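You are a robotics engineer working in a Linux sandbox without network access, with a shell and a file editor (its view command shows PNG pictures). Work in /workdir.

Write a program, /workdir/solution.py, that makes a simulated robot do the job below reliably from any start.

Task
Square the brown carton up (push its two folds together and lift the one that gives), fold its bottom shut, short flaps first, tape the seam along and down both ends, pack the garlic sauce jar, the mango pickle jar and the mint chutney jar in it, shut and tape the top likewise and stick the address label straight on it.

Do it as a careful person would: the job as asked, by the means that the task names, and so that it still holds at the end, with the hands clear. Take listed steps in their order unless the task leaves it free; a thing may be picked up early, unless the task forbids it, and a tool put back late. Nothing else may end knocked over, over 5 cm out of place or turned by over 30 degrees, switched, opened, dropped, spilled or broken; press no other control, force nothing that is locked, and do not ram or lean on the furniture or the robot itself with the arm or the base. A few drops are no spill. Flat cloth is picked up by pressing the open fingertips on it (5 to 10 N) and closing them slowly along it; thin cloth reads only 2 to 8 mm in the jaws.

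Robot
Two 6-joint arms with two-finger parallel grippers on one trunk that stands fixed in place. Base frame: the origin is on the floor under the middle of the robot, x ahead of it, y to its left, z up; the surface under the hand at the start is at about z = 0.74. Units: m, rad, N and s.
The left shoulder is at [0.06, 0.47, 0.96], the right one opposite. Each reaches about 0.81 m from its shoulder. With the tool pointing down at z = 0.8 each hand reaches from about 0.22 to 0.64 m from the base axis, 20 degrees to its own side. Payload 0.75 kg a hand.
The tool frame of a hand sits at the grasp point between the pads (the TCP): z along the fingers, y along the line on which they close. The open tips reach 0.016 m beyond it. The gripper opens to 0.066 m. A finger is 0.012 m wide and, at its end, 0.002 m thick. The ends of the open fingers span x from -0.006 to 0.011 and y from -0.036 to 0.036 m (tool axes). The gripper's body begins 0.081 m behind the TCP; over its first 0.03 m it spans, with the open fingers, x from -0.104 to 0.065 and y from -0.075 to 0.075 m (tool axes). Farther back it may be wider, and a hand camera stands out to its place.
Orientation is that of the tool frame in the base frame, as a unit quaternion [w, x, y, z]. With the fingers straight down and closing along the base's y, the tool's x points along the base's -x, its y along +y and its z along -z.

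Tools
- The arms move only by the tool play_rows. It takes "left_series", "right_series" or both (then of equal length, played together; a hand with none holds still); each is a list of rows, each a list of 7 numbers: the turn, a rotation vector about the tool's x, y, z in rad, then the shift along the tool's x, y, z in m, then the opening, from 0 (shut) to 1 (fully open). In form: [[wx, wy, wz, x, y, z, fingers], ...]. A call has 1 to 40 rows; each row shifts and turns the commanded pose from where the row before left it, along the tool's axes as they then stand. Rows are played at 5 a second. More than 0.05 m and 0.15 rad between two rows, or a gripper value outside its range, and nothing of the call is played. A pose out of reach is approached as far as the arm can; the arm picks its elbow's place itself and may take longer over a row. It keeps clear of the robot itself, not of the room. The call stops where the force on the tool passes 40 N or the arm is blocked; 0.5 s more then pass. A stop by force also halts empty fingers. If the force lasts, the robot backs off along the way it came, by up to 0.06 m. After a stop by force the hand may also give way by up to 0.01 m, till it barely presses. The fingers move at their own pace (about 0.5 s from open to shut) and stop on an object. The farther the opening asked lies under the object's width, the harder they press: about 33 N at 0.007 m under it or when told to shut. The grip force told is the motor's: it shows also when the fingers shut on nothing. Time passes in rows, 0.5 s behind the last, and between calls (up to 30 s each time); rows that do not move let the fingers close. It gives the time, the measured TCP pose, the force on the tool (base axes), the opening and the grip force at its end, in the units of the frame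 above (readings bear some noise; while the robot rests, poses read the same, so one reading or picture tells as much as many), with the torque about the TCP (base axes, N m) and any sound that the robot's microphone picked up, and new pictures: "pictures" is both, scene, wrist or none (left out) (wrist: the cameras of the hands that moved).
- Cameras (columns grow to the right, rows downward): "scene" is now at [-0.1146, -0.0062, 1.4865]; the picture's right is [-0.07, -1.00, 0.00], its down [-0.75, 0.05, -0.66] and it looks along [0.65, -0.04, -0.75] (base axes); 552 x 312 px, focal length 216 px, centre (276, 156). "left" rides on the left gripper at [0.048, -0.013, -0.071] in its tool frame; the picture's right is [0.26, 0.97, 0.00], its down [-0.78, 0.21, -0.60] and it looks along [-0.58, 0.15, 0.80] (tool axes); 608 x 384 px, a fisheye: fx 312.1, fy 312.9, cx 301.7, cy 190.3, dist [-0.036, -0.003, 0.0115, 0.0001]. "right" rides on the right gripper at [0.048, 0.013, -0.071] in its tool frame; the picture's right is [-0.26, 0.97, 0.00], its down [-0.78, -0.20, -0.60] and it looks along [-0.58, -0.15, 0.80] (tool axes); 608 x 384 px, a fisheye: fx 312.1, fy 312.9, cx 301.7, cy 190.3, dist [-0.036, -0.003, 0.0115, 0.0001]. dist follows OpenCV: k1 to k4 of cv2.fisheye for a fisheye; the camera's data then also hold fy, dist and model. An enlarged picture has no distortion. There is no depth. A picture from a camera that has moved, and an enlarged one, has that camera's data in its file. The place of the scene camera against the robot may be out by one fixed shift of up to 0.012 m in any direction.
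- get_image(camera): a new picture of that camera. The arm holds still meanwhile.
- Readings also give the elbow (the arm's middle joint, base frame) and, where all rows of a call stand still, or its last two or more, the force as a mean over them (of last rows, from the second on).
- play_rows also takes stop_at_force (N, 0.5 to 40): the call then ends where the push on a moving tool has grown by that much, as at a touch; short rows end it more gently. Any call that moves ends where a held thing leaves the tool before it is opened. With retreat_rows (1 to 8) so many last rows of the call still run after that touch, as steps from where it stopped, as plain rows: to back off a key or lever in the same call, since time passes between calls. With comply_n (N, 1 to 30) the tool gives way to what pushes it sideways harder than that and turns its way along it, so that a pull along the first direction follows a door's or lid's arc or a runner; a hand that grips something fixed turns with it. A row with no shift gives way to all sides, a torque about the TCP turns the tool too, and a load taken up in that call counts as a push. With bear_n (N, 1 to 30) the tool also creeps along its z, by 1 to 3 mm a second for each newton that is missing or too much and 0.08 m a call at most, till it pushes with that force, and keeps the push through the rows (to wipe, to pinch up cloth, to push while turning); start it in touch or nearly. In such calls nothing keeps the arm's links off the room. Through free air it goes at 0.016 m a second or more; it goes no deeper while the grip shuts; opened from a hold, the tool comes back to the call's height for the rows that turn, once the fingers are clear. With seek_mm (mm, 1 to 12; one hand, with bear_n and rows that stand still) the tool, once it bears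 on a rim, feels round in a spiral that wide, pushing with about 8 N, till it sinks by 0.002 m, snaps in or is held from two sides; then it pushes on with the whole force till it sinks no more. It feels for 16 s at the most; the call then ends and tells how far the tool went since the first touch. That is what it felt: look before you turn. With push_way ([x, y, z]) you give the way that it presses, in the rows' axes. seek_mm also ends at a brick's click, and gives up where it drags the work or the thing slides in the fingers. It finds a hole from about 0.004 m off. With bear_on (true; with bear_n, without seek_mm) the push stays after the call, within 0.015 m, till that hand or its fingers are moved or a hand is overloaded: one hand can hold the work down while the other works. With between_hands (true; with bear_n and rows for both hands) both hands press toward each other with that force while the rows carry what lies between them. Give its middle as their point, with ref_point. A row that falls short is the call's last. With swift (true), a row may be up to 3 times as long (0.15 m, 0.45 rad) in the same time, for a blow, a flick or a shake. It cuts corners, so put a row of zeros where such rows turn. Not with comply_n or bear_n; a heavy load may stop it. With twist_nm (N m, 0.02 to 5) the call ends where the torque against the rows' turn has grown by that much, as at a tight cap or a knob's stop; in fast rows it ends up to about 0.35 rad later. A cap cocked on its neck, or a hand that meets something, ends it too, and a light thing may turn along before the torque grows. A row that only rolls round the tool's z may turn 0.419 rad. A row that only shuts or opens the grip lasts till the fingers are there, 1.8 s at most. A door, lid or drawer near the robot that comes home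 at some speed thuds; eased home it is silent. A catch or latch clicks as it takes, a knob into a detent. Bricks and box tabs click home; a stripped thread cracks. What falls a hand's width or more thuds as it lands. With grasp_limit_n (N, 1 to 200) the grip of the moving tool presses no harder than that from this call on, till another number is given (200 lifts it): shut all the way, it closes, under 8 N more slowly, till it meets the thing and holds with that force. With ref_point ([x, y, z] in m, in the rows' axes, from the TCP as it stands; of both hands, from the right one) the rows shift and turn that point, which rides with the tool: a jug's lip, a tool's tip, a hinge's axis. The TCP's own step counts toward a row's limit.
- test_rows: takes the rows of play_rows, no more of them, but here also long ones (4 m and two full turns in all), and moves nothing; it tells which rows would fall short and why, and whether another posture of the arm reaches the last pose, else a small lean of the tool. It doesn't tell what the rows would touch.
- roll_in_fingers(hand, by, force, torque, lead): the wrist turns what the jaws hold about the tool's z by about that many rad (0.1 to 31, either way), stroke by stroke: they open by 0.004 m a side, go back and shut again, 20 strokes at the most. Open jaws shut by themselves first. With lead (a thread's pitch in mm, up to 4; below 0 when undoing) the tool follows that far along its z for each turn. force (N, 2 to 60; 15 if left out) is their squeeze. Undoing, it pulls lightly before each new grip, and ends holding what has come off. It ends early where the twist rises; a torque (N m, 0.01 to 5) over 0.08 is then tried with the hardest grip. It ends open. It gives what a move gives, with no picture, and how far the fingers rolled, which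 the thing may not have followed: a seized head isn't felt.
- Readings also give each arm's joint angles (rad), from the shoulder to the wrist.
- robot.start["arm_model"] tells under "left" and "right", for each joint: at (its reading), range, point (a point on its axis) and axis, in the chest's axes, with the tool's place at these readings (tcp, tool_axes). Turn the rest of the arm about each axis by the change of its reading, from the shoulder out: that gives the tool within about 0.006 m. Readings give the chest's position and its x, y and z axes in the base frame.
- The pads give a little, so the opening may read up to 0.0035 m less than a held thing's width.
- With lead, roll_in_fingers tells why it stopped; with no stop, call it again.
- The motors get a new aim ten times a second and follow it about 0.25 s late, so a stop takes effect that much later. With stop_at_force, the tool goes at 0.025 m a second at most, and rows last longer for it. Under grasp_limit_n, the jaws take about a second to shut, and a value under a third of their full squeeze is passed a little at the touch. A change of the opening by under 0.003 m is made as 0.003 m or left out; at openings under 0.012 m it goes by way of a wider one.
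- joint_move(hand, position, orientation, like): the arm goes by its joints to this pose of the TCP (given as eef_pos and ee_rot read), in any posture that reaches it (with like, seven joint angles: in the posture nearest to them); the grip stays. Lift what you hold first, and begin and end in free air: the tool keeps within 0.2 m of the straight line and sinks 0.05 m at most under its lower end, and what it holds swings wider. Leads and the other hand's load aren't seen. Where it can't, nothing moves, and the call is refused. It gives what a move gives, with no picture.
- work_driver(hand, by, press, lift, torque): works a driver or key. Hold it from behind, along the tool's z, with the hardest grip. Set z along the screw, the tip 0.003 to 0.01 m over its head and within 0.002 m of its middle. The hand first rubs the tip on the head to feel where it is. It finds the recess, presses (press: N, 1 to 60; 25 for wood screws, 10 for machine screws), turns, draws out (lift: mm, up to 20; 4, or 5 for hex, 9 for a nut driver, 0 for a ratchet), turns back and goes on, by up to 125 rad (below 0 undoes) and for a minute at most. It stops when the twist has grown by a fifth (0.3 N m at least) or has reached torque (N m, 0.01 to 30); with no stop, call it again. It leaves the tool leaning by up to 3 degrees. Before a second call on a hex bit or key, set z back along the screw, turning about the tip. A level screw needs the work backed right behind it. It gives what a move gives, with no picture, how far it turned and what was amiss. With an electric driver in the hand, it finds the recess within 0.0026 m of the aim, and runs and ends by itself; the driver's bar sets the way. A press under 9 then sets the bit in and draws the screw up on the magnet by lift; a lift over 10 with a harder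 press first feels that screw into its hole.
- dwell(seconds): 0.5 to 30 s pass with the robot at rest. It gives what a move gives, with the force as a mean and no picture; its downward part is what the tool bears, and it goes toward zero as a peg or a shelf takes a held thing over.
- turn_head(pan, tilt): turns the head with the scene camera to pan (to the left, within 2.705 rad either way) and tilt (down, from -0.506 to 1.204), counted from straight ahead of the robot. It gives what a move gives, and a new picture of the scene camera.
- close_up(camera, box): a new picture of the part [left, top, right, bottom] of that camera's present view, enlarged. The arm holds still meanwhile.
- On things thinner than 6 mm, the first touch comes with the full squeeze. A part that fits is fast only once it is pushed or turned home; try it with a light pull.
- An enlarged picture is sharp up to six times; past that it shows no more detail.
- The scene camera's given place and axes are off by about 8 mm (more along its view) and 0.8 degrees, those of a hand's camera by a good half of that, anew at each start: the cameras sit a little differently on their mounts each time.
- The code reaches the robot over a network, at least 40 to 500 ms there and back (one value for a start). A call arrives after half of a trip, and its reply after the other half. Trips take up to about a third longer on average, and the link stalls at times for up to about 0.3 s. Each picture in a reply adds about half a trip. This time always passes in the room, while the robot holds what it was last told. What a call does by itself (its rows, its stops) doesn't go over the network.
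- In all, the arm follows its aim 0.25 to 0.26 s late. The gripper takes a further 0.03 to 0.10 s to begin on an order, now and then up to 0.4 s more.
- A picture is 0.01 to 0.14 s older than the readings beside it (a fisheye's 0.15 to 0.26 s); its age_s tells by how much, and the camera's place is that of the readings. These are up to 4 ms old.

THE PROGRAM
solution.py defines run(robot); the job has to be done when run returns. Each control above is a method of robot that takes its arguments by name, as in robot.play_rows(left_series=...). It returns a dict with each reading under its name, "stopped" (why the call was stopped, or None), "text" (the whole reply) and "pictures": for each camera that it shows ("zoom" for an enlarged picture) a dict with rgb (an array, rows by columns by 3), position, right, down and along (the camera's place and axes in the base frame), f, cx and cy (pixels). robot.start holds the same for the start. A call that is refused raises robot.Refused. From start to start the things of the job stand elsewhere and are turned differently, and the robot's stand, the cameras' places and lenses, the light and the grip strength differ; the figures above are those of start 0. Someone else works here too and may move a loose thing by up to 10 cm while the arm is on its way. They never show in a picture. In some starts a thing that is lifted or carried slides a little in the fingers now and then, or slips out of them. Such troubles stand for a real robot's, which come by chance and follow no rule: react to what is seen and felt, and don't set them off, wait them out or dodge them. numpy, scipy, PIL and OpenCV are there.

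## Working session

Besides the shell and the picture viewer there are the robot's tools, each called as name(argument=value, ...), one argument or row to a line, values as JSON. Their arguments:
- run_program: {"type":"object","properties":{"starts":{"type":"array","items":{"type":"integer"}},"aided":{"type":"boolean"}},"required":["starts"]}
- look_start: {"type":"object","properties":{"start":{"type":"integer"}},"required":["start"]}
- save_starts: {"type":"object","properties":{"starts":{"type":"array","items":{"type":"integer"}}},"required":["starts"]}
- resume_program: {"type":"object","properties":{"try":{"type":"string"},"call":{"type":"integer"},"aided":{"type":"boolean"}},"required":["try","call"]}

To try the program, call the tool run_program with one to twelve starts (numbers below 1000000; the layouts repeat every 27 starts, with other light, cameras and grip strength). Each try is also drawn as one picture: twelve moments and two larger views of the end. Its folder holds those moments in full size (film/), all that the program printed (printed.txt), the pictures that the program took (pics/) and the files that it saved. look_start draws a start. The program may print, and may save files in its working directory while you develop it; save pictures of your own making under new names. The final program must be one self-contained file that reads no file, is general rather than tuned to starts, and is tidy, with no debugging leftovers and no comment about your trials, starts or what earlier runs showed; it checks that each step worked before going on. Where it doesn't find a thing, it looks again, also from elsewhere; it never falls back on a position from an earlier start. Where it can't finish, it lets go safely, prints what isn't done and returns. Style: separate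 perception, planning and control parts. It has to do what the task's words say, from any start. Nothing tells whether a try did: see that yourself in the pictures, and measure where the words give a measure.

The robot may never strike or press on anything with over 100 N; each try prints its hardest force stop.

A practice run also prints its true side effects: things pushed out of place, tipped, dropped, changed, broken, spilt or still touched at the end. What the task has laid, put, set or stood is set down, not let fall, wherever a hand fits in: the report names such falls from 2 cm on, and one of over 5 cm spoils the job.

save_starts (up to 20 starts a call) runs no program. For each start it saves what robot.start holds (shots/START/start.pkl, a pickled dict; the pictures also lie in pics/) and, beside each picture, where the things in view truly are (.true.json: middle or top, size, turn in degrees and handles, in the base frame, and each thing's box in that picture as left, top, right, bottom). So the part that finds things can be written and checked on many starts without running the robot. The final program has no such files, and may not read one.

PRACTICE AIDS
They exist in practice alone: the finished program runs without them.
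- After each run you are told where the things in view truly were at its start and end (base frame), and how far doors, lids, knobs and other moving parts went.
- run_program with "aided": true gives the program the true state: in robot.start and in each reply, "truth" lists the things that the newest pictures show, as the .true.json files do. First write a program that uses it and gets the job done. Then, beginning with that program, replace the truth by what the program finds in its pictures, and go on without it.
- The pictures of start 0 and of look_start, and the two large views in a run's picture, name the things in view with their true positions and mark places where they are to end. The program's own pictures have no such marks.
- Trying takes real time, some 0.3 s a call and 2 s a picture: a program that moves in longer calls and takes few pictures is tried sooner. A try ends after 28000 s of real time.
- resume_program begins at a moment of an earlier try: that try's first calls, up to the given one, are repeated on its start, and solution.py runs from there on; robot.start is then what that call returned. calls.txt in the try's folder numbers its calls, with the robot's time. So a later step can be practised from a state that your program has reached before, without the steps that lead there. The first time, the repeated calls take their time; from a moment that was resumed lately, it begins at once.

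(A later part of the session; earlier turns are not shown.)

```bash
cd /workdir && cat src/g_job.py
```

```text
from b_control import *
from f_table import *

# ======================================================================
# Control: moving about the table
# ======================================================================

class Worker:
    """Moves the hands about the table without touching what is known to be on it."""

    def __init__(self, robot):
        self.arms = Arms(robot)
        self.eyes = Eyes(robot, self.arms)
        self.table = Table(self.eyes)

    def balls(self, hand, q=None, opening=0.0):
        arm = self.arms.arm[hand]
        return arm_balls(hand, arm.aim if q is None else q, max(opening, self.arms.gap(hand) / JAW), arm.load)

    def routes(self, goals, grips):
        """Free routes to these joint angles for one arm after the other, in the order given."""
        blocks = self.table.all_blocks() + [TABLE_TOP]
        where, routes = {h: self.arms.arm[h].aim for h in HANDS}, {}
        for h, goal in goals:
            other = self.balls(OTHER[h], where[OTHER[h]], grips[OTHER[h]])

            def gap(q):
                balls = self.balls(h, q, grips[h])
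                return min(room_gap(balls, blocks), own_gap(h, balls), ball_gap(balls, other))

            routes[h], where[h] = find_route(where[h], goal, gap), goal
        return routes

    def go(self, left=None, right=None, grips=None):
        """Bring the arms to these joint angles by free ways, together where that is safe. Fingers that hold something stay shut."""
        goals = [(h, q) for h, q in zip(HANDS, (left, right)) if q is not None]
        grips = {h: arm.opening if arm.holds else (grips or {}).get(h, arm.opening) for h, arm in self.arms.arm.items()}
        try:
            routes = self.routes(goals, grips)
        except Trouble:
            routes = self.routes(goals[::-1], grips)
        swept = [np.vstack([self.balls(h, q, grips[h]) for a, b in zip([self.arms.arm[h].aim] + r, r) for q in between(a, b, 0.2)])
                 for h, r in routes.items()]
        for turn in [routes] if len(routes) == 2 and ball_gap(*swept) > 0.02 else [{h: r} for h, r in routes.items()]:
            self.arms.swing(**turn, grips=grips)

    def away(self, hand):
        return np.abs(self.arms.arm[hand].aim - postures(hand, HOME[hand])[0]).max() > 0.1

    def home(self, *hands):
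        self.go(**{h: postures(h, HOME[h])[0] for h in hands or HANDS if self.away(h)})

    def start(self, *ways, exact=True):
        """Bring the hands to where these ways begin."""
        self.go(**{way.hand: way.path[0] for way in ways}, grips={way.hand: way.grips[0] for way in ways})
        for way in ways if exact else ():
            self.arms.settle(way.hand, within=0.002, tries=3)

    def lead(self, ways, first, last=None, speed=0.06):
        """Lead the hands through a stretch of their ways."""
        self.arms.trace(**{way.hand: way.poses[first:last] for way in ways}, speed=speed, grips={way.hand: way.grips[first:last] for way in ways})

    def press(self, hand, T, force):
        """Touch down at a pose and bear on it."""
        self.arms.trace(**{hand: [T] + self.arms.bearing(hand, [T], -force * Z)}, speed=0.045)

    def approach(self, plan, find, hover):
        """Bring a hand along its way to a thing, up to the pose hover(way). It looks again as it goes, since things get moved."""
        way = plan()
        for _ in range(4):
            self.start(way)
            hand, moved = way.hand, find(way.hand)
            way = plan()
            if moved < 0.02 and np.abs(way.path[0] - self.arms.arm[hand].aim).max() < 0.2:
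                self.arms.move(**{hand: hover(way)}, speed=0.12)
                self.arms.settle(hand)
                if find(hand) < 0.007:
                    return way
                self.arms.move(**{hand: way.poses[0]}, speed=0.12)
                way = plan()
        raise Trouble("a thing does not stay where it is seen")

    def meet_carton(self, plan, exact=True):
        """Bring the hands to the start of the ways that a plan gives. If the carton is moved meanwhile, plan again."""
        table = self.table
        for _ in range(3):
            before, ways = table.carton, plan()
            self.start(*ways, exact=exact)
            if table.carton_is_still():
                return ways
            self.home()
            table.find_carton()
            if alike(before.K, table.carton.K):
                self.start(*ways, exact=exact)
                return ways
        raise Trouble("the carton does not stay where it is seen")

    def withdraw(self, *hands):
        """Draw hands back and up from wherever they are, together."""
        arms, ways = self.arms, {}
        arms.rest(*hands)
        for hand in hands:
            if arms.arm[hand].holds in (None, "carton"):
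                arms.release(hand, min(arms.gap(hand) / JAW + 0.3, 1.0))
            T, q = arms.aim(hand), arms.arm[hand].aim
            for back, up in ((0.02, 0.1), (0.05, 0.08), (0.0, 0.06), (0.03, 0.02)):
                poses = [shifted(T, -back * T[:3, 2] + rise * Z) for rise in (0.005, up)]
                if hand not in ways and all(within_limits(inverse(hand, U, q), 0.01) for U in poses + [blend(T, poses[0], 0.3)]):
                    ways[hand] = poses
        if ways:
            arms.trace(**ways, speed=0.08)


class Roller:
    """Leads the tape gun's roller over the carton. It feels where the card truly is, and hears the tape come off the roll."""

    def __init__(self, arms, lid, grip):
        self.arms, self.lid, self.grip = arms, lid, grip
        self.spot, self.felt, self.gap = apply(np.linalg.inv(grip), ROLLER), np.zeros(3), arms.gap("right")

    def lead(self, keys, speed=0.05):
        self.arms.trace(right=[shifted(T, self.felt) for T in self.lid.stroke(self.grip, keys)[0]], speed=speed)

    def roll(self, key, times=1.0, feel=True):
        """Go to one key of the way and push there so many times as hard as it says. Gives how often tape was heard to stick.

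        The gun prises the jaws apart when it is pushed as hard as they can hold."""
        arms, ((T,), (push,)) = self.arms, self.lid.stroke(self.grip, [key])
        arms.heard = []
        for _ in range(3):
            goal = shifted(T, self.felt)
            arms.trace(right=arms.bearing("right", [goal], push * times, self.spot), speed=0.04)
            off, prised = arms.spot("right", self.spot) - apply(goal, self.spot), arms.gap("right") - self.gap
            deeper = off @ unit(push) if push.any() else 0.0
            if prised > 0.002 or np.linalg.norm(self.felt) > 0.035 or np.linalg.norm(off) > 0.02 + abs(deeper):
                raise Trouble("the gun's roller does not run as it should")
            if not feel or -0.0025 < deeper < (0.0025 if prised < 0.00025 else 1.0):
                break
            self.felt = self.felt + unit(push) * np.clip(deeper, -0.006, 0.012)
        return arms.heard.count("rip")

    def lay_wall(self, keys):
        """Roll along a wall; once more and harder if not all three lengths of tape stick. Gives how many have."""
        rips, felt = self.roll(keys[0]), self.felt
        rips += sum(self.roll(key) for key in keys[1:])
        if rips < 3:
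            rips += sum(self.roll(key, 1.3) for key in keys[-2::-1] + keys[1:])
        self.felt = felt
        return rips

    def lay_top(self, keys):
        """Roll along the seam, a length of tape at a time, and push harder where none sticks."""
        for key in keys:
            if not self.roll(key, feel=key != self.lid.TOP[-1]):
                self.roll(key, 1.4, feel=key != self.lid.TOP[-1])


# ======================================================================
# Control: the job
# ======================================================================

class Job(Worker):
    """The steps of the job. Each goes by what is seen, so it can be taken again after trouble."""

    def __init__(self, robot):
        super().__init__(robot)
        self.gun_place = self.gun_grip = self.jar_slant = self.label_flip = None
        self.below_fold = 0.001

    def steps(self):
        return [("looking the table over", self.look_round), ("squaring the carton up", self.square_up),
                ("folding the bottom shut", self.fold), ("taping the bottom", self.tape),
                ("turning the carton over", self.turn_over), ("packing the jars", self.pack),
                ("folding the top shut", self.fold), ("taping the top", lambda: self.tape(last=True)),
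                ("sticking the label on", self.stick_label)]

    def run(self):
        steps = self.steps()
        for i, (name, step) in enumerate(steps):
            if not self.attempt(name, step):
                self.give_up()
                return print("Not done: " + ", ".join(name for name, _ in steps[i:]))
        print("The carton is packed, taped and labelled.")

    def attempt(self, name, step, tries=5):
        for turn in range(tries):
            try:
                if turn:
                    self.recover()
                step()
                return True
            except (Trouble, self.arms.robot.Refused) as trouble:
                print(f"Trouble in {name}: {trouble}")
        return False

    def let_go(self):
        """Get clear, and put down what the hands hold where it came from."""
        if any(map(self.away, HANDS)):
            self.withdraw(*filter(self.away, HANDS))
        for hand, name in zip(HANDS, self.arms.held()):
            if name in self.table.jars:
                self.home(OTHER[hand])
                self.stand_jar(hand, self.table.jars[name], self.jar_slant)
            elif name == "tape gun":
                self.lay_gun(self.table.gun)
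        self.home()

    def recover(self):
        self.let_go()
        if self.table.carton is not None:
            self.table.find_all()

    def give_up(self):
        try:
            self.let_go()
            if self.gun_place is not None and apart(self.table.gun, self.gun_place)[0] > 0.03:
                self.take_gun()
                self.lay_gun(self.gun_place)
                self.home()
        except (Trouble, self.arms.robot.Refused) as trouble:
            print(f"Trouble in letting go: {trouble}")

    # ---- looking round

    def look_round(self):
        """Find the things, and from views of the flat carton learn where the cameras and hands truly are."""
        arms, eyes, table = self.arms, self.eyes, self.table
        self.home()
        eyes.open()
        table.survey()
        calibration = eyes.calibration
        calibration.seen_carton = table.carton
        calibration.add("scene", None, table.view_of_carton())
        for hand in HANDS:
            arms.set_zero(hand, np.zeros(6))
            for q in plan_views(hand, calibration.mount(hand), table.carton.middle(), table.all_blocks(), self.balls(OTHER[hand])):
                self.go(**{hand: q})
                arms.dwell(0.5)
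                calibration.add(hand, eyes.joints(hand), eyes.look(hand))
            self.home(hand)
        calibration.drop_strays()
        table.survey()
        if not alike(table.carton.K, calibration.carton().K, 0.4) or min(sum(look[0] == h for look in calibration.looks) for h in HANDS) < 5:
            raise Trouble("the views of the carton do not agree")
        for hand in HANDS:
            arms.set_zero(hand, calibration.zero(hand))
        self.gun_place = table.gun

    # ---- moving the carton

    def bring(self, station):
        """See that the carton is where a kind of work can be done on it."""
        table, least = self.table, 0.75 * station.enough
        for _ in range(4):
            if station.merit(table.carton, table.blocks(), table.edge) > least:
                return
            goal, merit = station.place(table.carton, table.blocks(), table.edge)
            if merit < 0.6 * station.enough and self.move_gun_aside():
                continue
            if merit <= 0:
                raise Trouble("there is no place for the carton where the hands can work on it")
            self.carry(goal)
            least = min(0.05, merit / 2)
        raise Trouble("the carton does not come to its place")

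    def carry(self, goal):
        """Bring the carton to a goal: flat, under the fingertips; else by a flap."""
        arms, table = self.arms, self.table
        ways = self.meet_carton(lambda: plan_move(table.carton, goal, table.blocks()), exact=not table.carton.flat())
        if table.carton.flat():
            arms.move(*(shifted(way.poses[1], 0.01 * Z) for way in ways), speed=0.08)
            arms.trace(*(arms.bearing(way.hand, way.poses[1:2], -7.0 * Z) for way in ways), speed=0.045)
            table.expect(goal, table.carton)
            arms.trace(*(arms.bearing(way.hand, way.poses[2:-1], -7.0 * Z) for way in ways), speed=0.06)
        else:
            way, hand = ways[0], ways[0].hand
            arms.move(**{hand: way.poses[1]}, speed=0.08)
            arms.grasp(hand, "carton", 0.0012, 0.006)
            table.expect(goal.upright(), table.carton)
            arms.trace(**{hand: [shifted(T, 0.004 * Z) for T in way.poses[1:-1]]}, speed=0.12)
            arms.move(**{hand: way.poses[-2]}, speed=0.05)
            arms.release(hand, way.grips[0])
        arms.move(**{way.hand: way.poses[-1] for way in ways}, speed=0.1)
        self.home()
        table.find_carton()

    def turn_over(self):
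        """Lay the carton on its side between both hands, then stand it on its shut end."""
        arms, table = self.arms, self.table
        if table.carton.stands() and min(table.carton.lower) < 45:
            goal = plan_turning(table.carton, table.blocks(), table.edge)
            ways = self.meet_carton(lambda: plan_roll(table.carton.path_to(goal, -90), table.blocks()))
            pushes = np.array([c.K[:3, 0] * 10.0 * (gap == 0) for c, gap in squeeze_steps(table.carton.path_to(goal, -90))])
            table.expect(goal, table.carton)
            arms.trace(*(arms.bearing(way.hand, way.poses, side * pushes)[1:] for way, side in zip(ways, (1, -1))), speed=0.07)
            self.home()
            table.find_carton()
            if table.carton.stands():
                raise Trouble("the carton has not turned")
        self.bring(PACKING)

    # ---- squaring up

    def square_up(self):
        table = self.table
        for _ in range(6):
            if table.carton.square > 76:
                return
            if table.carton.flat():
                self.bring(SQUARING)
            tube = self.meet_carton(lambda: plan_squaring(table.carton, table.blocks()), exact=False)[0].note
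            square = table.carton.square
            table.expect(*tube.outcomes(table.carton))
            self.touch_folds(tube, square)
            reached = self.lift_fold(tube) if square < 25 else (square, 0.0)
            if reached:
                self.bend(tube, reached)
            else:
                self.withdraw(*HANDS)
            self.home()
            table.find_carton(0.06)
        raise Trouble("the carton does not stay square")

    def touch_folds(self, tube, square):
        """Feel for the table beside both folds. Then hold the right fingertip just under its fold and slide the carton against it."""
        arms = self.arms
        arms.move(*tube.beside(0.02))
        for depth in (0.005, 0.009, 0.013):
            arms.move(*tube.beside(-depth), speed=0.04)
            if min(arms.miss(h)[2] for h in HANDS) > 0.0025:
                break
        left, right = (arms.spot(h, tube.TIPS[h])[2] - TABLE for h in HANDS)
        fold = HINGE_LONG * X + tube.right_fold(square) + (right - (self.below_fold if square < 25 else 0.008)) * Z
        arms.move(tube.left([-0.012, 0, left - 0.002]), tube.right([HINGE_LONG + HINGE_SHORT + 0.012, 0, fold[2] + 0.012]), speed=0.1)
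        arms.move(right=tube.right(fold + 0.01 * X), speed=0.03)
        arms.settle("right", along=Z, within=0.0008, tries=8)
        arms.rest("right")
        arms.move(left=tube.left([0.017, 0, left - 0.002]), speed=0.03)
        arms.rest("left")
        tube.align(*(arms.spot(h, tube.TIPS[h]) for h in HANDS), square)

    def lift_fold(self, tube):
        """Push the folds together and lift the right one till the carton gives. Gives the angle and the squeeze that it took, or None.

        A fingertip that is too high slips over the fold, and one that is too low lifts the carton as a stiff plate."""
        arms = self.arms

        def span():
            return np.linalg.norm(np.subtract(*(arms.spot(h, tube.TIPS[h]) for h in HANDS)))

        flat = span()
        for square, squeeze in tube.LIFT:
            arms.move(right=tube.hands(square, 0, squeeze)[1], speed=0.03)
            if flat - span() > tube.span(FLAT) - tube.span(square) + 0.013:
                self.below_fold = min(self.below_fold + 0.001, 0.004)
                return None
            if square > 18 and flat - span() > 0.007:
                return square, squeeze
        self.below_fold = max(self.below_fold - 0.0012, -0.002)
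        arms.move(right=tube.hands(3, 0, 0.0)[1], speed=0.05)
        return None

    def bend(self, tube, reached):
        """Bend the walls well past square, since they spring back, and ease them off."""
        arms, last = self.arms, np.array([reached[0], 0, reached[1], 0, 0])
        for key in [key for key in tube.BEND if key[0] > reached[0] + 5] + list(tube.EASE):
            arms.follow(*zip(*(tube.hands(*k) for k in np.linspace(last, key, 6)[1:])))
            last = key
            if key == tube.BEND[-1]:
                arms.dwell(2)
        for hands, speed in zip(tube.leave(), (0.04, 0.15)):
            arms.move(*hands, speed=speed)

    # ---- folding

    def fold(self):
        """Fold the upper flaps, the short ones first. The long ones are left ajar over them."""
        table = self.table
        for _ in range(7):
            upper = table.carton.upper if table.carton.stands() else OPEN
            shorts, longs = (upper[LEFT], upper[RIGHT]), (upper[FAR], upper[NEAR])
            if min(longs) > 35 and min(shorts) > 55:
                return
            if min(shorts) < 30:
                self.bring(FOLDING)
                self.fold_shorts()
            elif min(shorts) < 55 or min(longs) < 7 or max(longs) < 25:
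                self.bring(FOLDING)
                self.hook_longs()
            else:
                self.fold_longs()
            self.home()
            table.find_carton()
        raise Trouble("the flaps do not stay down")

    def fold_shorts(self):
        table = self.table
        ways = self.meet_carton(lambda: plan_shorts(table.carton, table.blocks()))
        table.expect(table.carton.but(upper=(0, 55, 0, 55)), table.carton)
        self.lead(ways, 1)

    def hook_longs(self):
        """Hold the short flaps down and start the long ones over them, from both ends at once."""
        arms, table = self.arms, self.table
        ways = self.meet_carton(lambda: plan_hooks(table.carton, table.blocks()))
        table.expect(table.carton.but(upper=(34, 85, 34, 85)), table.carton)
        self.lead(ways, 1, 2)
        arms.trace(*(arms.bearing(way.hand, way.poses[2:-1], way.note[2:-1]) for way in ways), speed=0.04, grips={way.hand: way.grips[2:-1] for way in ways})
        self.lead(ways, -1, speed=0.1)

    def fold_longs(self):
        table = self.table
        if merit_of(lambda: plan_longs(table.carton, table.blocks())) < 0.05:
            self.bring(FOLDING)
        ways = self.meet_carton(lambda: plan_longs(table.carton, table.blocks()))
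        table.expect(table.carton.but(upper=AJAR), table.carton)
        self.lead(ways, 1, 4, 0.05)
        if max(np.linalg.norm(self.arms.miss(h)) for h in HANDS) > 0.018:
            self.arms.trace(*(way.poses[2::-1] for way in ways), speed=0.05)
            self.home()
            table.find_carton()
            self.bring(FOLDING)
            return self.hook_longs()
        self.lead(ways, 4, -1, 0.05)
        self.lead(ways, -1)

    # ---- jars

    def take_jar(self, hand, name, slant):
        arms, table = self.arms, self.table

        def plan():
            return best_way(plan_jar(hand, table.jars[name], slant, table.all_blocks(but=table.jars), table.jar_posts(but=[name])), "the " + name)

        way = self.approach(plan, lambda hand: table.find_jar(name, hand), lambda way: shifted(way.poses[1], 0.035 * Z))
        arms.move(**{hand: way.poses[1]}, speed=0.06)
        arms.grasp(hand, name, 0.034, 0.045, held_balls(jar_grip(slant), JAR_BALLS))
        self.jar_slant = slant
        arms.move(**{hand: way.poses[0]}, speed=0.1)

    def set_jar(self, way, foot):
        """Set the jar down on this spot and leave it. Gives whether it is seen to stand there."""
        arms, hand, name = self.arms, way.hand, self.arms.arm[way.hand].holds
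        self.go(**{hand: way.path[0]})
        arms.trace(**{hand: way.poses[1:-1] + [shifted(way.poses[-1], 0.05 * Z)]}, speed=0.12)
        arms.settle(hand)
        arms.move(**{hand: shifted(way.poses[-1], -0.002 * Z)}, speed=0.04)
        arms.release(hand, way.grips[0])
        self.table.note_jar(name, foot)
        arms.move(**{hand: shifted(way.poses[-1], 0.035 * Z)}, speed=0.08)
        stands = self.table.jar_stands(foot, hand)
        arms.trace(**{hand: way.poses[-2::-1]}, speed=0.12)
        return stands

    def stand_jar(self, hand, foot, slant):
        table = self.table
        self.set_jar(best_way(plan_jar(hand, foot, slant, table.all_blocks(but=table.jars), table.jar_posts()), "stand a jar down"), foot)

    def pack(self):
        """Put the jars in with the right hand. Those that are too far for it, the left hand stands nearer first."""
        table = self.table
        while table.jars:
            self.bring(PACKING)
            name = min(table.jars, key=lambda n: np.linalg.norm(table.jars[n] - SHOULDER["right"]))
            slant = plan_packing(table.carton, table.blocks(), len(table.packed))[0].note[0]
            others = table.all_blocks(but=table.jars)
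            if merit_of(lambda: plan_jar("right", table.jars[name], slant, others, table.jar_posts(but=[name]))[:1]) < 0.35:
                relay = plan_relay(table.spots(), slant, table.all_blocks(but=[name, "board"]))
                self.take_jar("left", name, 20)
                self.stand_jar("left", relay, 20)
                self.home()
            self.take_jar("right", name, slant)
            way, = self.meet_carton(lambda: plan_packing(table.carton, table.blocks(), len(table.packed), slant))
            if not self.set_jar(way, way.note[1]):
                raise Trouble(f"the {name} is in the carton, but is not seen to stand")
            self.home()
            table.find_carton()

    # ---- taping

    def find_gun(self, hand):
        """Find the gun again. If someone has moved it, the place that it belongs in has moved with it."""
        old, moved = self.table.gun, self.table.find_gun(hand)
        if moved > 0.02:
            self.gun_place = pose(self.gun_place[:3, 3] + self.table.gun[:3, 3] - old[:3, 3], self.table.gun[:3, :3] @ old[:3, :3].T @ self.gun_place[:3, :3])
        return moved

    def take_gun(self):
        arms, table = self.arms, self.table
        way = self.approach(lambda: plan_gun(table.gun, GUN_GRIP, table.all_blocks(but=["tape gun"])), self.find_gun, lambda way: way.poses[1])
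        arms.move(right=way.poses[2], speed=0.05)
        arms.grasp("right", "tape gun", 0.019, 0.025, held_balls(GUN_GRIP, GUN_BALLS))
        felt = np.linalg.inv(table.gun) @ arms.pose("right")
        self.gun_grip = pose([felt[0, 3], GUN_GRIP[1, 3], felt[2, 3]], GUN_GRIP[:3, :3])
        arms.arm["right"].burden = (GUN_WEIGHT, apply(np.linalg.inv(self.gun_grip), [0.02, 0, 0]))
        arms.trace(right=way.poses[1::-1], speed=0.1)

    def lay_gun(self, place):
        arms, table = self.arms, self.table
        way = plan_gun(place, self.gun_grip, table.all_blocks())
        self.go(right=way.path[0])
        arms.move(right=way.poses[1], speed=0.1)
        arms.move(right=way.poses[2], speed=0.04)
        arms.arm["right"].burden = None
        arms.move(right=way.poses[2])
        arms.release("right", way.grips[0])
        table.gun = place
        arms.trace(right=way.poses[1::-1], speed=0.1)
        table.find_gun("right")

    def move_gun_aside(self):
        """Make room by laying the gun farther off for the time being. False if it is there already."""
        place = plan_gun_aside(self.gun_place, self.table.blocks(but=["tape gun"]))
        if self.table.gun[1, 3] < place[1, 3] + 0.025:
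            return False
        self.take_gun()
        self.lay_gun(place)
        self.home()
        self.table.find_carton()
        return True

    def hold_lid(self, way):
        self.start(way)
        self.press("left", way.poses[1], 20.0)

    def leave_lid(self, way):
        self.arms.trace(left=way.poses[::-1], speed=0.06)
        self.home("left")

    def show_gun(self):
        """Hold the gun over the carton and see how it lies in the hand, since it droops when it is lifted. Gives the grip."""
        table = self.table
        self.meet_carton(lambda: plan_stroke(table.carton, self.gun_grip, table.blocks()), exact=False)
        return table.find_grip(self.gun_grip)

    def lay_strip(self):
        """Lay one strip from the right wall over the seam to the left wall. Gives how many lengths were heard to stick on each wall."""
        arms, table = self.arms, self.table
        grip = self.show_gun()
        _, holder, steadier = plan_taping(table.carton, grip, table.blocks())
        lid = Lid(table.carton)
        roller = Roller(arms, lid, grip)
        roller.lead(lid.COME[:1], 0.15)
        table.expect(table.carton.but(upper=SHUT), table.carton)
        self.hold_lid(holder)
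        roller.lead(lid.COME[1:], 0.08)
        arms.settle("right", 0.01 * lid.T[:3, 0])
        right = roller.lay_wall(lid.UP)
        roller.lead(lid.ROUND)
        roller.lay_top(lid.TOP[:lid.TACKS])
        self.leave_lid(holder)
        roller.lay_top(lid.TOP[lid.TACKS:])
        self.hold_lid(steadier)
        roller.lead(lid.OVER)
        arms.settle("right", 0.008 * Z)
        left = roller.lay_wall(lid.DOWN)
        roller.lead(lid.LEAVE, 0.08)
        self.leave_lid(steadier)
        return right, left

    def tape(self, last=False):
        """Tape the seam and down both ends. Where the strip has not stuck, another is laid over it."""
        table, walls = self.table, (0, 0)
        for needed in (3, 2, 2):
            self.bring(TAPING)
            self.take_gun()
            walls = np.maximum(walls, self.lay_strip())
            self.lay_gun(self.gun_place if last else table.gun)
            self.home()
            table.find_carton()
            top, left = table.find_tape()
            if top.all() and min(walls[0], max(walls[1], left.sum())) >= needed:
                break
        else:
            raise Trouble("the tape has not stuck all along")
        table.expect(table.carton.but(upper=SHUT))
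        if last and not alike(table.gun, self.gun_place, 2.5):
            self.take_gun()
            self.lay_gun(self.gun_place)
            self.home()

    # ---- label

    def peel_label(self):
        arms, table = self.arms, self.table
        way = self.approach(lambda: plan_peel(table.label, table.all_blocks(but=["label"])), table.find_label, lambda way: way.poses[1])
        arms.move(left=way.poses[2], speed=0.04)
        arms.grasp("left", "label", 0.0, 0.002, np.array([[0, 0, z, 0.035] for z in (0.03, 0.07)]))
        for T in way.poses[3:]:
            arms.move(left=T, speed=0.03)
        self.label_flip = way.note[1]
        if table.label_at(table.label, 0.01, 0) is not None:
            arms.release("left", way.grips[0])
            raise Trouble("the label has not come off")

    def stick_label(self):
        """Lay the label on one long flap with the left hand, and press it on with the right."""
        arms, table = self.arms, self.table
        if arms.arm["left"].holds != "label":
            self.peel_label()
        presses = []

        def plan():
            lay, *presses[:] = plan_label(table.carton, self.label_flip, table.blocks())
            return [lay]

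        lay, = self.meet_carton(plan)
        press = presses[0]
        arms.move(left=lay.poses[1])
        arms.settle("left")
        arms.arm["left"].hold(None)
        arms.trace(left=lay.poses[2:5], speed=0.04)
        self.start(press)
        self.press("right", press.poses[1], 8.0)
        arms.trace(right=press.poses[2:4], speed=0.05)
        self.press("right", press.poses[4], 8.0)
        arms.follow(left=[lay.poses[5]] * 3, grips={"left": lay.grips[5]})
        arms.move(left=lay.poses[6], speed=0.03)
        arms.move(left=lay.poses[7], speed=0.08)
        self.home("left")
        arms.trace(right=press.poses[5:7], speed=0.05)
        self.press("right", press.poses[7], 8.0)
        arms.move(right=press.poses[8], speed=0.06)
        self.home()
        table.confirm_label(lay.note)


def run(robot):
    Job(robot).run()
```

```bash
cd /workdir && sed -n 1,380p src/d_plan.py
```

```text
from c_space import *

# ======================================================================
# Planning: the carton and the tape gun
# ======================================================================

HINGE_LONG, HINGE_SHORT, CARD = 0.21, 0.14, 0.0037
HALF = np.array([HINGE_LONG / 2 + CARD, HINGE_SHORT / 2 + CARD, 0.0505])
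FLAP, SLOT, FLAT = 0.0705, 0.003, 2.0
FAR, RIGHT, NEAR, LEFT = range(4)
OUTWARD = (Y, X, -Y, -X)
SKIN = np.array([p for p in itertools.product(*(np.linspace(-1, 1, n) for n in (13, 7, 9))) if np.abs(p).max() == 1])
OPEN, AJAR, SHUT = (0, 0, 0, 0), (45, 88, 45, 88), (90, 90, 90, 90)


class Carton:
    """The carton's pose, the angle between its walls and the fold angles of its flaps, by side.

    Its frame lies in the middle of its walls, x along it to the right. The upper flaps are those at +z."""

    def __init__(self, K, lower=OPEN, upper=OPEN, square=90.0):
        self.K, self.lower, self.upper, self.square = K, lower, upper, square

    def but(self, **changes):
        return Carton(**{**vars(self), **changes})

    def panels(self):
        """Poses and half sizes of the four walls, the lower flaps and the upper flaps."""
        e = HINGE_SHORT / 2 * heading(-self.square)
        corners = [-e - X * HINGE_LONG / 2, -e + X * HINGE_LONG / 2, e + X * HINGE_LONG / 2, e - X * HINGE_LONG / 2]
        poses, halves = np.tile(np.eye(4), (12, 1, 1)), np.zeros((12, 3))
        for i in range(4):
            a, b = corners[i], corners[(i + 1) % 4]
            length = np.linalg.norm(b - a)
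            along = (b - a) / length
            out = np.array([-along[1], along[0], 0])
            middle, height = (a + b) / 2 + out * CARD / 2, HALF[2] - CARD * (i % 2)
            poses[i, :3], halves[i] = np.column_stack([along, out, Z, middle]), [length / 2, CARD / 2, height]
            for k, end, angles in ((4, -1, self.lower), (8, 1, self.upper)):
                t = np.radians(angles[i])
                up, face = end * Z * np.cos(t) - out * np.sin(t), out * np.cos(t) + end * Z * np.sin(t)
                poses[k + i, :3] = np.column_stack([along * end, face, up, middle + end * height * Z + up * FLAP / 2])
                halves[k + i] = [length / 2 - SLOT, CARD / 2, FLAP / 2]
        return self.K @ poses, halves

    def block(self):
        """One block round all of it."""
        corners = self.but(K=np.eye(4)).corners().reshape(-1, 3)
        low, high = corners.min(axis=0), corners.max(axis=0)
        return Block(self.K @ pose((low + high) / 2, np.eye(3)), high - low)

    def room(self, blocks):
        """How far it is from these blocks."""
        block = self.block()
        return min(float(b.distance(apply(block.T, SKIN * block.half)).min()) for b in blocks)

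    def blocks(self):
        """A block for the walls and the lower flaps, and one for each upper flap that stands up."""
        poses, halves = self.panels()
        return [self.but(upper=SHUT).block()] + [Block(T, 2 * h) for T, h, a in zip(poses[8:], halves[8:], self.upper) if a < 80]

    def corners(self):
        """The corners of each panel."""
        poses, halves = self.panels()
        return np.einsum("nij,nkj->nki", poses[:, :3, :3], CORNERS * halves[:, None]) + poses[:, None, :3, 3]

    def rested(self):
        """The carton raised or lowered till it rests on the table."""
        return self.but(K=shifted(self.K, (TABLE - self.corners()[..., 2].min()) * Z))

    def placed(self, middle, yaw, roll=0.0):
        """The carton at rest at this place, rolled about its length from standing."""
        return self.but(K=pose([middle[0], middle[1], 0], rot(Z, yaw) @ rot(X, roll))).rested()

    def folded(self, side, angle):
        return self.but(upper=[angle if i == side else a for i, a in enumerate(self.upper)])

    def stands(self):
        return self.K[2, 2] > 0.7

    def flat(self):
        return self.square < 12

    def taped(self):
        return tuple(self.upper) == SHUT

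    def middle(self):
        return self.K[:3, 3]

    def turned_over(self):
        """The same carton, told from its other end."""
        lower, upper = ([a[NEAR], a[RIGHT], a[FAR], a[LEFT]] for a in (self.upper, self.lower))
        return Carton(self.K @ pose([0, 0, 0], rot(X, 180)), lower, upper, 180 - self.square)

    def upright(self):
        return self.turned_over() if self.K[2, 2] < -0.7 else self

    def yaw(self):
        return yaw_of(self.K[:3, 0])

    def path_to(self, goal, roll=0.0, height=0.13):
        """The carton's states as it is slid to a goal or, with a roll about its length, lifted, rolled and set down."""
        start, yaw = self.K, (goal.yaw() - self.yaw() + 180) % 360 - 180
        path = []
        for t in np.linspace(0, 1, int(max(abs(roll) / 15, abs(yaw) / 12, apart(start, goal.K)[0] / 0.04, 1)) + 2):
            state = self.but(K=pose(start[:3, 3] * (1 - t) + goal.K[:3, 3] * t, rot(Z, yaw * t) @ start[:3, :3] @ rot(X, roll * t)))
            if roll:
                state.K[2, 3] = max(state.rested().K[2, 3] + 0.02, TABLE + height)
            path.append(state)
        return [self] + path + [goal] if roll else path


def lying_flat(middle, yaw, square=FLAT):
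    """The carton as it lies on a long wall, with this angle between its walls."""
    return Carton(np.eye(4), square=square).placed(middle, yaw, -90)


# The gun's frame lies in its middle: x from the handle to the nose, z from its side plate to its roll.
ROLLER, GUN_WEIGHT = np.array([0.1415, -0.0505, 0.0]), 4.5
GUN_BALLS = np.array([[0.035 + 0.03 * np.cos(t), 0.008 + 0.03 * np.sin(t), 0, 0.031] for t in np.radians(np.arange(0, 360, 60))]
                     + [[0.1415, -0.0505, z, 0.014] for z in (-0.016, 0.016)] + [[0.105, -0.035, z, 0.02] for z in (-0.012, 0.012)]
                     + [[x, -0.017, 0, 0.018] for x in (-0.05, -0.08, -0.11, -0.14)])
GUN_GRIP, GUN_HEIGHT = pose([-0.04, -0.017, -0.007], axes(lean(X, 35), y=-Y)), TABLE + 0.029


def drooped(grip, angle):
    """The grip after the gun's head has sunk by this angle round the line between the fingers."""
    return turned(grip, rot(Y, -angle), grip[:3, 3])


def gun_blocks(gun):
    """Blocks round the roll, the handle and the nose of the gun as it lies."""
    yaw = yaw_of(gun[:3, 0])
    return [Post(apply(gun, [0.035, 0.008, TABLE - GUN_HEIGHT]), 0.056, 0.052), standing(apply(gun, [-0.088, -0.017, 0]), yaw, [0.13, 0.022, 0.046]),
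            standing(apply(gun, [0.115, -0.04, 0]), yaw, [0.08, 0.045, 0.058])]


JAR_RADIUS, JAR_HEIGHT = 0.024, 0.066
JAR_BALLS = np.array([[0, 0, z, JAR_RADIUS] for z in (0.018, 0.046)])


def jar_grip(slant):
    """The tool's pose over a jar's foot when it holds the lid."""
    return put([0, 0, 0.008], (JAR_HEIGHT - 0.014) * Z, axes(lean(-X, slant), x=X))


def jar_post(foot):
    return Post(foot, JAR_RADIUS, JAR_HEIGHT)


def held_balls(grip, balls):
    return np.column_stack([apply(np.linalg.inv(grip), balls[:, :3]), balls[:, 3]])


# ======================================================================
# Planning: the hands' ways
# ======================================================================

class Way:
    """A joint path for one hand and how good it is: 1 with room and ease to spare, under 0 if it cannot be taken."""

    def __init__(self, hand, poses, path, opening, load, merit, note):
        self.hand, self.poses, self.path, self.merit, self.note = hand, poses, path, merit, note
        self.grips = list(np.broadcast_to(opening, len(poses)))
        self.balls = [arm_balls(hand, q, g, load) for q, g in zip(path, self.grips)]


def find_ways(hand, choices, opening, blocks, work=None, load=None, tight=None):
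    """Ways for (poses, cost, note) choices, the best first.

    For each pose, work holds blocks that only fingers and load may touch, and tight holds blocks that the fingers pass closely."""
    ways = []
    for poses, cost, note in choices:
        for path in joint_paths(hand, poses):
            merit = min(min(ease(hand, q) for q in path) / 0.25, 1.0)
            if merit < 0:
                continue
            way = Way(hand, poses, path, opening, load, merit, note)
            gaps = [room_gap(np.vstack(way.balls), blocks)] + [own_gap(hand, b) for b in way.balls]
            for i, balls in enumerate(way.balls):
                gaps.append(0.01 + room_gap(balls[FINGERS:FINGERS + len(HAND_BALLS)], [TABLE_TOP] + (work[i] if work else [])))
                gaps.append(3 * room_gap(balls[:FINGERS], tight[i] if tight else []))
            way.merit = min(merit, min(gaps) / 0.03)
            if way.merit > 0:
                way.merit -= cost
                ways.append(way)
    return best_first(ways)


def best_first(ways):
    return sorted(ways, key=lambda w: -w.merit)


def best_way(ways, what):
    if not ways:
        raise Trouble(f"no hand finds a way to {what}")
    return ways[0]


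def best_pair(choices, most=12):
    """Of pairs of lists of left and right ways, the best two ways that keep the arms apart when they are taken in step."""
    best = None
    for a, b in itertools.chain(*(itertools.product(lefts[:most], rights[:most]) for lefts, rights in choices)):
        merit = min(a.merit, b.merit) + 0.2 * max(a.merit, b.merit)
        if best is None or merit > best[0]:
            gap = min(ball_gap(p, q) for p, q in zip(a.balls, b.balls))
            merit += min(gap / 0.03 - 1, 0)
            if gap > 0 and (best is None or merit > best[0]):
                best = (merit, a, b)
    if best is None:
        raise Trouble("the hands find no way round the carton")
    return best[1:]


def way_beside(ways, balls):
    """The best of these ways that keeps clear of the other arm's balls."""
    for way in ways:
        way.merit += min(ball_gap(np.vstack(way.balls), balls) / 0.03 - 1, 0)
    ways = [way for way in best_first(ways) if ball_gap(np.vstack(way.balls), balls) > 0.005]
    if not ways:
        raise Trouble("the hands are in each other's way")
    return ways[0]


class Tube:
    """Hand poses for squaring the lying carton up. Its frame lies on the table at the left fold, with x toward the right one."""

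    TIPS = {"left": np.array([-0.006, 0, TIP]), "right": np.array([0, -JAW / 2, TIP])}
    # The angle between the walls and the squeeze, as the right fold is lifted till the carton gives.
    LIFT = ((FLAT, 0.007), (3.5, 0.012), (5, 0.018), (6.5, 0.026), (8.7, 0.033), (11, 0.04), (15, 0.046), (20, 0.048), (26, 0.046), (32, 0.04))
    # The angle, the lower wall's rise, the squeeze, the lowest hinge's share of a shift to the right and its lift: past square and back.
    BEND = ((45, 6, 0.014, 0, 0.004), (70, 22, 0.006, 0.25, 0.01), (95, 30, 0.005, 0.6, 0.01), (123, 36, 0.008, 0.9, 0.01), (137, 38, 0.008, 0.9, 0.01))
    EASE = ((125, 30, 0.008, 0.9, 0.01), (110, 15, 0.005, 1, 0.002), (104, 6, 0.003, 1, 0), (98, 4, 0.003, 1, 0), (92, 4, 0.003, 1, 0),
            (88, 3, 0.001, 1, 0), (85, 2, -0.004, 1, 0), (82, 1, -0.012, 1, 0))

    def __init__(self, carton, aside, shift):
        fold = apply(carton.panels()[0][FAR], [-HINGE_LONG / 2, 0, aside])
        self.T, self.shift, self.slack = pose([fold[0], fold[1], TABLE], rot(Z, carton.yaw())), shift, np.zeros(3)

    def left(self, point, slant=12):
        return self.T @ put(self.TIPS["left"], point, axes(lean(X, slant), x=-X))

    def right(self, point, slant=25):
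        return self.T @ put(self.TIPS["right"], point, axes(lean(-X, slant), y=-X))

    @staticmethod
    def right_fold(square, rise=0.0):
        """Where the right fold is from the lowest hinge."""
        return HINGE_SHORT * rot(Y, rise - square) @ X + CARD * Z

    def span(self, square):
        """The distance between the folds."""
        return np.linalg.norm(HINGE_LONG * X + self.right_fold(square) - CARD * Z)

    def align(self, left_tip, right_tip, square):
        """Take over where the fingertips are felt to be when they touch the folds."""
        self.T = pose(left_tip, rot(Z, yaw_of(right_tip - left_tip)))
        self.slack = apply(np.linalg.inv(self.T), right_tip) - HINGE_LONG * X - self.right_fold(square)

    def hands(self, square, rise, squeeze, share=0.0, lift=0.0):
        """The poses of both hands as they squeeze the folds together."""
        hinge = np.array([HINGE_LONG + share * self.shift, 0, lift])
        a, c = hinge - HINGE_LONG * rot(Y, rise) @ X, hinge + self.right_fold(square, rise)
        c = c + (squeeze - self.slack[0]) * unit(a - c) + self.slack[2] * Z
        return self.left(a, max(12, 0.45 * square - 4 if rise else 0, square - rise - 36)), self.right(c, max(25, rise + 19))

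    def beside(self, height):
        """The poses of both hands outside the folds of the flat carton."""
        return self.left([-0.012, 0, height + 0.002]), self.right([HINGE_LONG + HINGE_SHORT + 0.012, 0, height])

    def outcomes(self, carton):
        """The states that the carton may be left in."""
        fold = apply(self.T, HINGE_LONG / 2 * X) + carton.K[:3, 2] * ((carton.middle() - self.T[:3, 3]) @ carton.K[:3, 2])
        return [lying_flat(fold + self.T[:3, 0] * (shift + HINGE_SHORT / 2 * np.cos(np.radians(square))), carton.yaw(), square)
                for square, shift in ((83, self.shift + 0.01), (55, self.shift / 2), (25, 0.01), (FLAT, 0.01))]

    def leave(self):
        left, right = self.hands(*self.EASE[-1])
        u = self.T[:3, 0]
        return [(shifted(left, -0.02 * u + 0.005 * Z), shifted(right, 0.03 * u + 0.03 * Z)), (shifted(left, -0.03 * u + 0.16 * Z), shifted(right, 0.06 * u + 0.1 * Z))]


def plan_squaring(carton, blocks):
    """The ways of both hands for squaring the carton up; their note is the tube."""
    pairs = []
    for aside, shift in itertools.product((0.0, -0.018, 0.018, -0.032, 0.032), (0.08, 0.05, 0.11) if carton.flat() else (0.08, 0.05, 0.02, -0.01)):
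        tube = Tube(carton, aside, shift)
        keys = [tube.hands(*key) for key in ((11, 0, 0.02),) + tube.BEND + tube.EASE]
        poses = zip(*[tube.beside(0.17), tube.beside(0.004)] + keys + tube.leave())
        cost = 4 * abs(aside) + 3 * abs(shift - 0.08)
        pairs.append([find_ways(hand, [(list(p), cost, tube)], opening, blocks) for hand, p, opening in zip(HANDS, poses, (0.4, 1.0))])
        if all(ways and ways[0].merit > 0.6 for ways in pairs[-1]):
            break
    return best_pair(pairs)


def plan_sliding(path, blocks):
    """Ways for sliding the flat carton along under the shut fingertips of both hands."""
    ways = []
    for hand, along in zip(HANDS, (-0.14, 0.05)):
        choices = []
        for aside, slant, flip in itertools.product((0.0, -0.085, 0.085), (8, 16), (1, -1)):
            spots = [apply(c.K, [along, 0, aside]) + 0.004 * Z for c in path]
            away = level(spots[-1] - SHOULDER[hand])
            poses = [put([0, 0, TIP], spot, axes(lean(away, slant), x=flip * away)) for spot in spots]
            choices.append(([shifted(poses[0], 0.06 * Z)] + poses + [shifted(poses[-1], 0.06 * Z)], 0.01 * (slant - 8) + abs(aside), (aside, slant, flip)))
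        ways.append(find_ways(hand, choices, 0.0, blocks))
    return best_pair([ways])


def on_end_wall(carton, side, spot, R, gap):
    normal = side * carton.K[:3, 0]
    point = apply(carton.K, [side * HALF[0], *spot]) + max(gap - 0.01, 0) * Z
    return put([0, 0, TIP], point + normal * (gap + 0.006 * abs(R[:, 0] @ normal)), R)


def squeeze_steps(path):
    """The carton's state and the fingertips' distance from it as the hands come, carry it and leave."""
    return list(zip([path[0]] * 2 + path + [path[-1]] * 2, [0.03, 0.01] + [0.0] * len(path) + [0.01, 0.03]))


def plan_roll(path, blocks):
    """Ways for rolling the carton between its end walls: open fingertips, square to one wall, turn it, and shut ones are its pivot."""
    steps, spot = squeeze_steps(path), (-0.028, 0.024)
    work = [c.blocks() for c, _ in steps]
    turners, pivots = [], []
    for hand, side in zip(HANDS, (-1, 1)):
        turning, resting = [], []
        for turn, tilt in itertools.product((-30, -15, 0, 15, 30, 150, 165, 180, 195, 210), (-10, 0, 10)):
            R = axes(-side * X, x=Z) @ rot(Z, turn) @ rot(Y, tilt)
            turning.append(([on_end_wall(c, side, spot, c.K[:3, :3] @ R, gap) for c, gap in steps], 0.02 * abs(tilt), (turn, tilt)))
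        for tilt, turn, flip in itertools.product((45, 60), (-60, -30, 0, 30, 60), (1, -1)):
            R = axes(rot(X, turn) @ lean(-side * X, 90 - tilt), x=flip * X)
            resting.append(([on_end_wall(c, side, spot, rot(Z, c.yaw()) @ R, gap) for c, gap in steps], 0.002 * (abs(turn) + tilt - 45), (tilt, turn, flip)))
        turners.append(find_ways(hand, turning, 0.8, blocks, work))
        pivots.append(find_ways(hand, resting, 0.0, blocks, work))
    return best_pair([(turners[0], pivots[1]), (pivots[0], turners[1])])


def plan_pinch(path, flaps, asides, blocks):
    """Ways for moving the carton by one of these flaps, told by their panels, pinched so far from its middle."""
    states, ways = [path[0]] + path + [path[-1]], []
    panels = [c.panels() for c in states]
    for hand, flap in itertools.product(HANDS, flaps):
        choices = []
        for slant, flip, aside in itertools.product(range(-60, 61, 15), (1, -1), asides):
            R = axes(rot(Y, slant) @ -Z, y=flip * Y)
            G = put([0, 0, TIP], [-aside * np.sign(R[0, 2] + 1e-6), 0, FLAP / 2 - 0.026], R)
            back = shifted(G, 0.045 * Z + 0.02 * (Z - R[:, 2]) * (aside > 0))
            holds = [back] + [G] * len(path) + [back]
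            choices.append(([poses[flap] @ T for (poses, _), T in zip(panels, holds)], 0.003 * abs(slant) + aside, (flap, slant, flip, aside)))
        others = [[Block(T, 2 * h) for i, (T, h) in enumerate(zip(*p)) if i != flap] for p in panels]
        ways += find_ways(hand, choices, 0.45, blocks, [c.blocks() for c in states], tight=others)
    return best_first(ways)


def plan_jar(hand, foot, slant, blocks, beside=()):
    """Ways down to a jar that stands, or is to stand, on this spot, beside other jars."""
    choices = []
    for turn in range(0, 360, 15):
        T = pose(foot, rot(Z, turn)) @ jar_grip(slant)
        choices.append(([shifted(T, 0.09 * Z), T], 0.001 * abs(rot_log(T[:3, :3].T @ axes(-Z, x=SHOULDER[hand] - foot))[2]), turn))
    return find_ways(hand, choices, 1.0, blocks, [list(beside)] * 2, tight=[beside] * 2)


def plan_packing(carton, blocks, spot=None, held_at=None):
    """The right hand's ways down to three spots in the carton, or to one of them. Near the ends, the jar is tipped to make room for the hand."""
    poses, halves = carton.panels()
    walls = [Block(poses[i], 2 * halves[i]) for i in (0, 1, 2, 3, 8, 9, 10, 11)]
    ways, packed = [], []
    for i, (x, y, side) in enumerate(((0.0, 0.034, -1), (0.05, 0.033, 1), (-0.05, 0.033, 1))):
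        foot, choices = np.array([x, side * y, CARD * (1.5 if x else 0.5) - HALF[2]]), []
        slants = () if spot not in (i, None) else (held_at,) if held_at else (16, 20, 24)
        for turn, slant, tip in itertools.product((20, 25, 30) if x else (-20, -10, 0, 10, 20), slants, (6, 10) if x else (0,)):
            J = carton.K @ pose(foot, rot(Y, -tip * np.sign(x)) @ rot(Z, -side * (90 + turn * (np.sign(x) or 1))))
            T = J @ jar_grip(slant)
            room = min(room_gap(hand_balls(shifted(T, h * Z), 0.9), walls) for h in (0, 0.02, 0.04, 0.06))
            choices.append(([shifted(T, h * Z) for h in (0.19, 0.1, 0.0)], 0.01 * tip - 100 * room, (slant, apply(carton.K, foot), round(room, 4), turn, tip)))
        ways += find_ways("right", choices, 0.9, blocks, [packed] * 3, tight=[packed] * 3)[:1]
        packed = packed + [jar_post(apply(carton.K, foot))]
```

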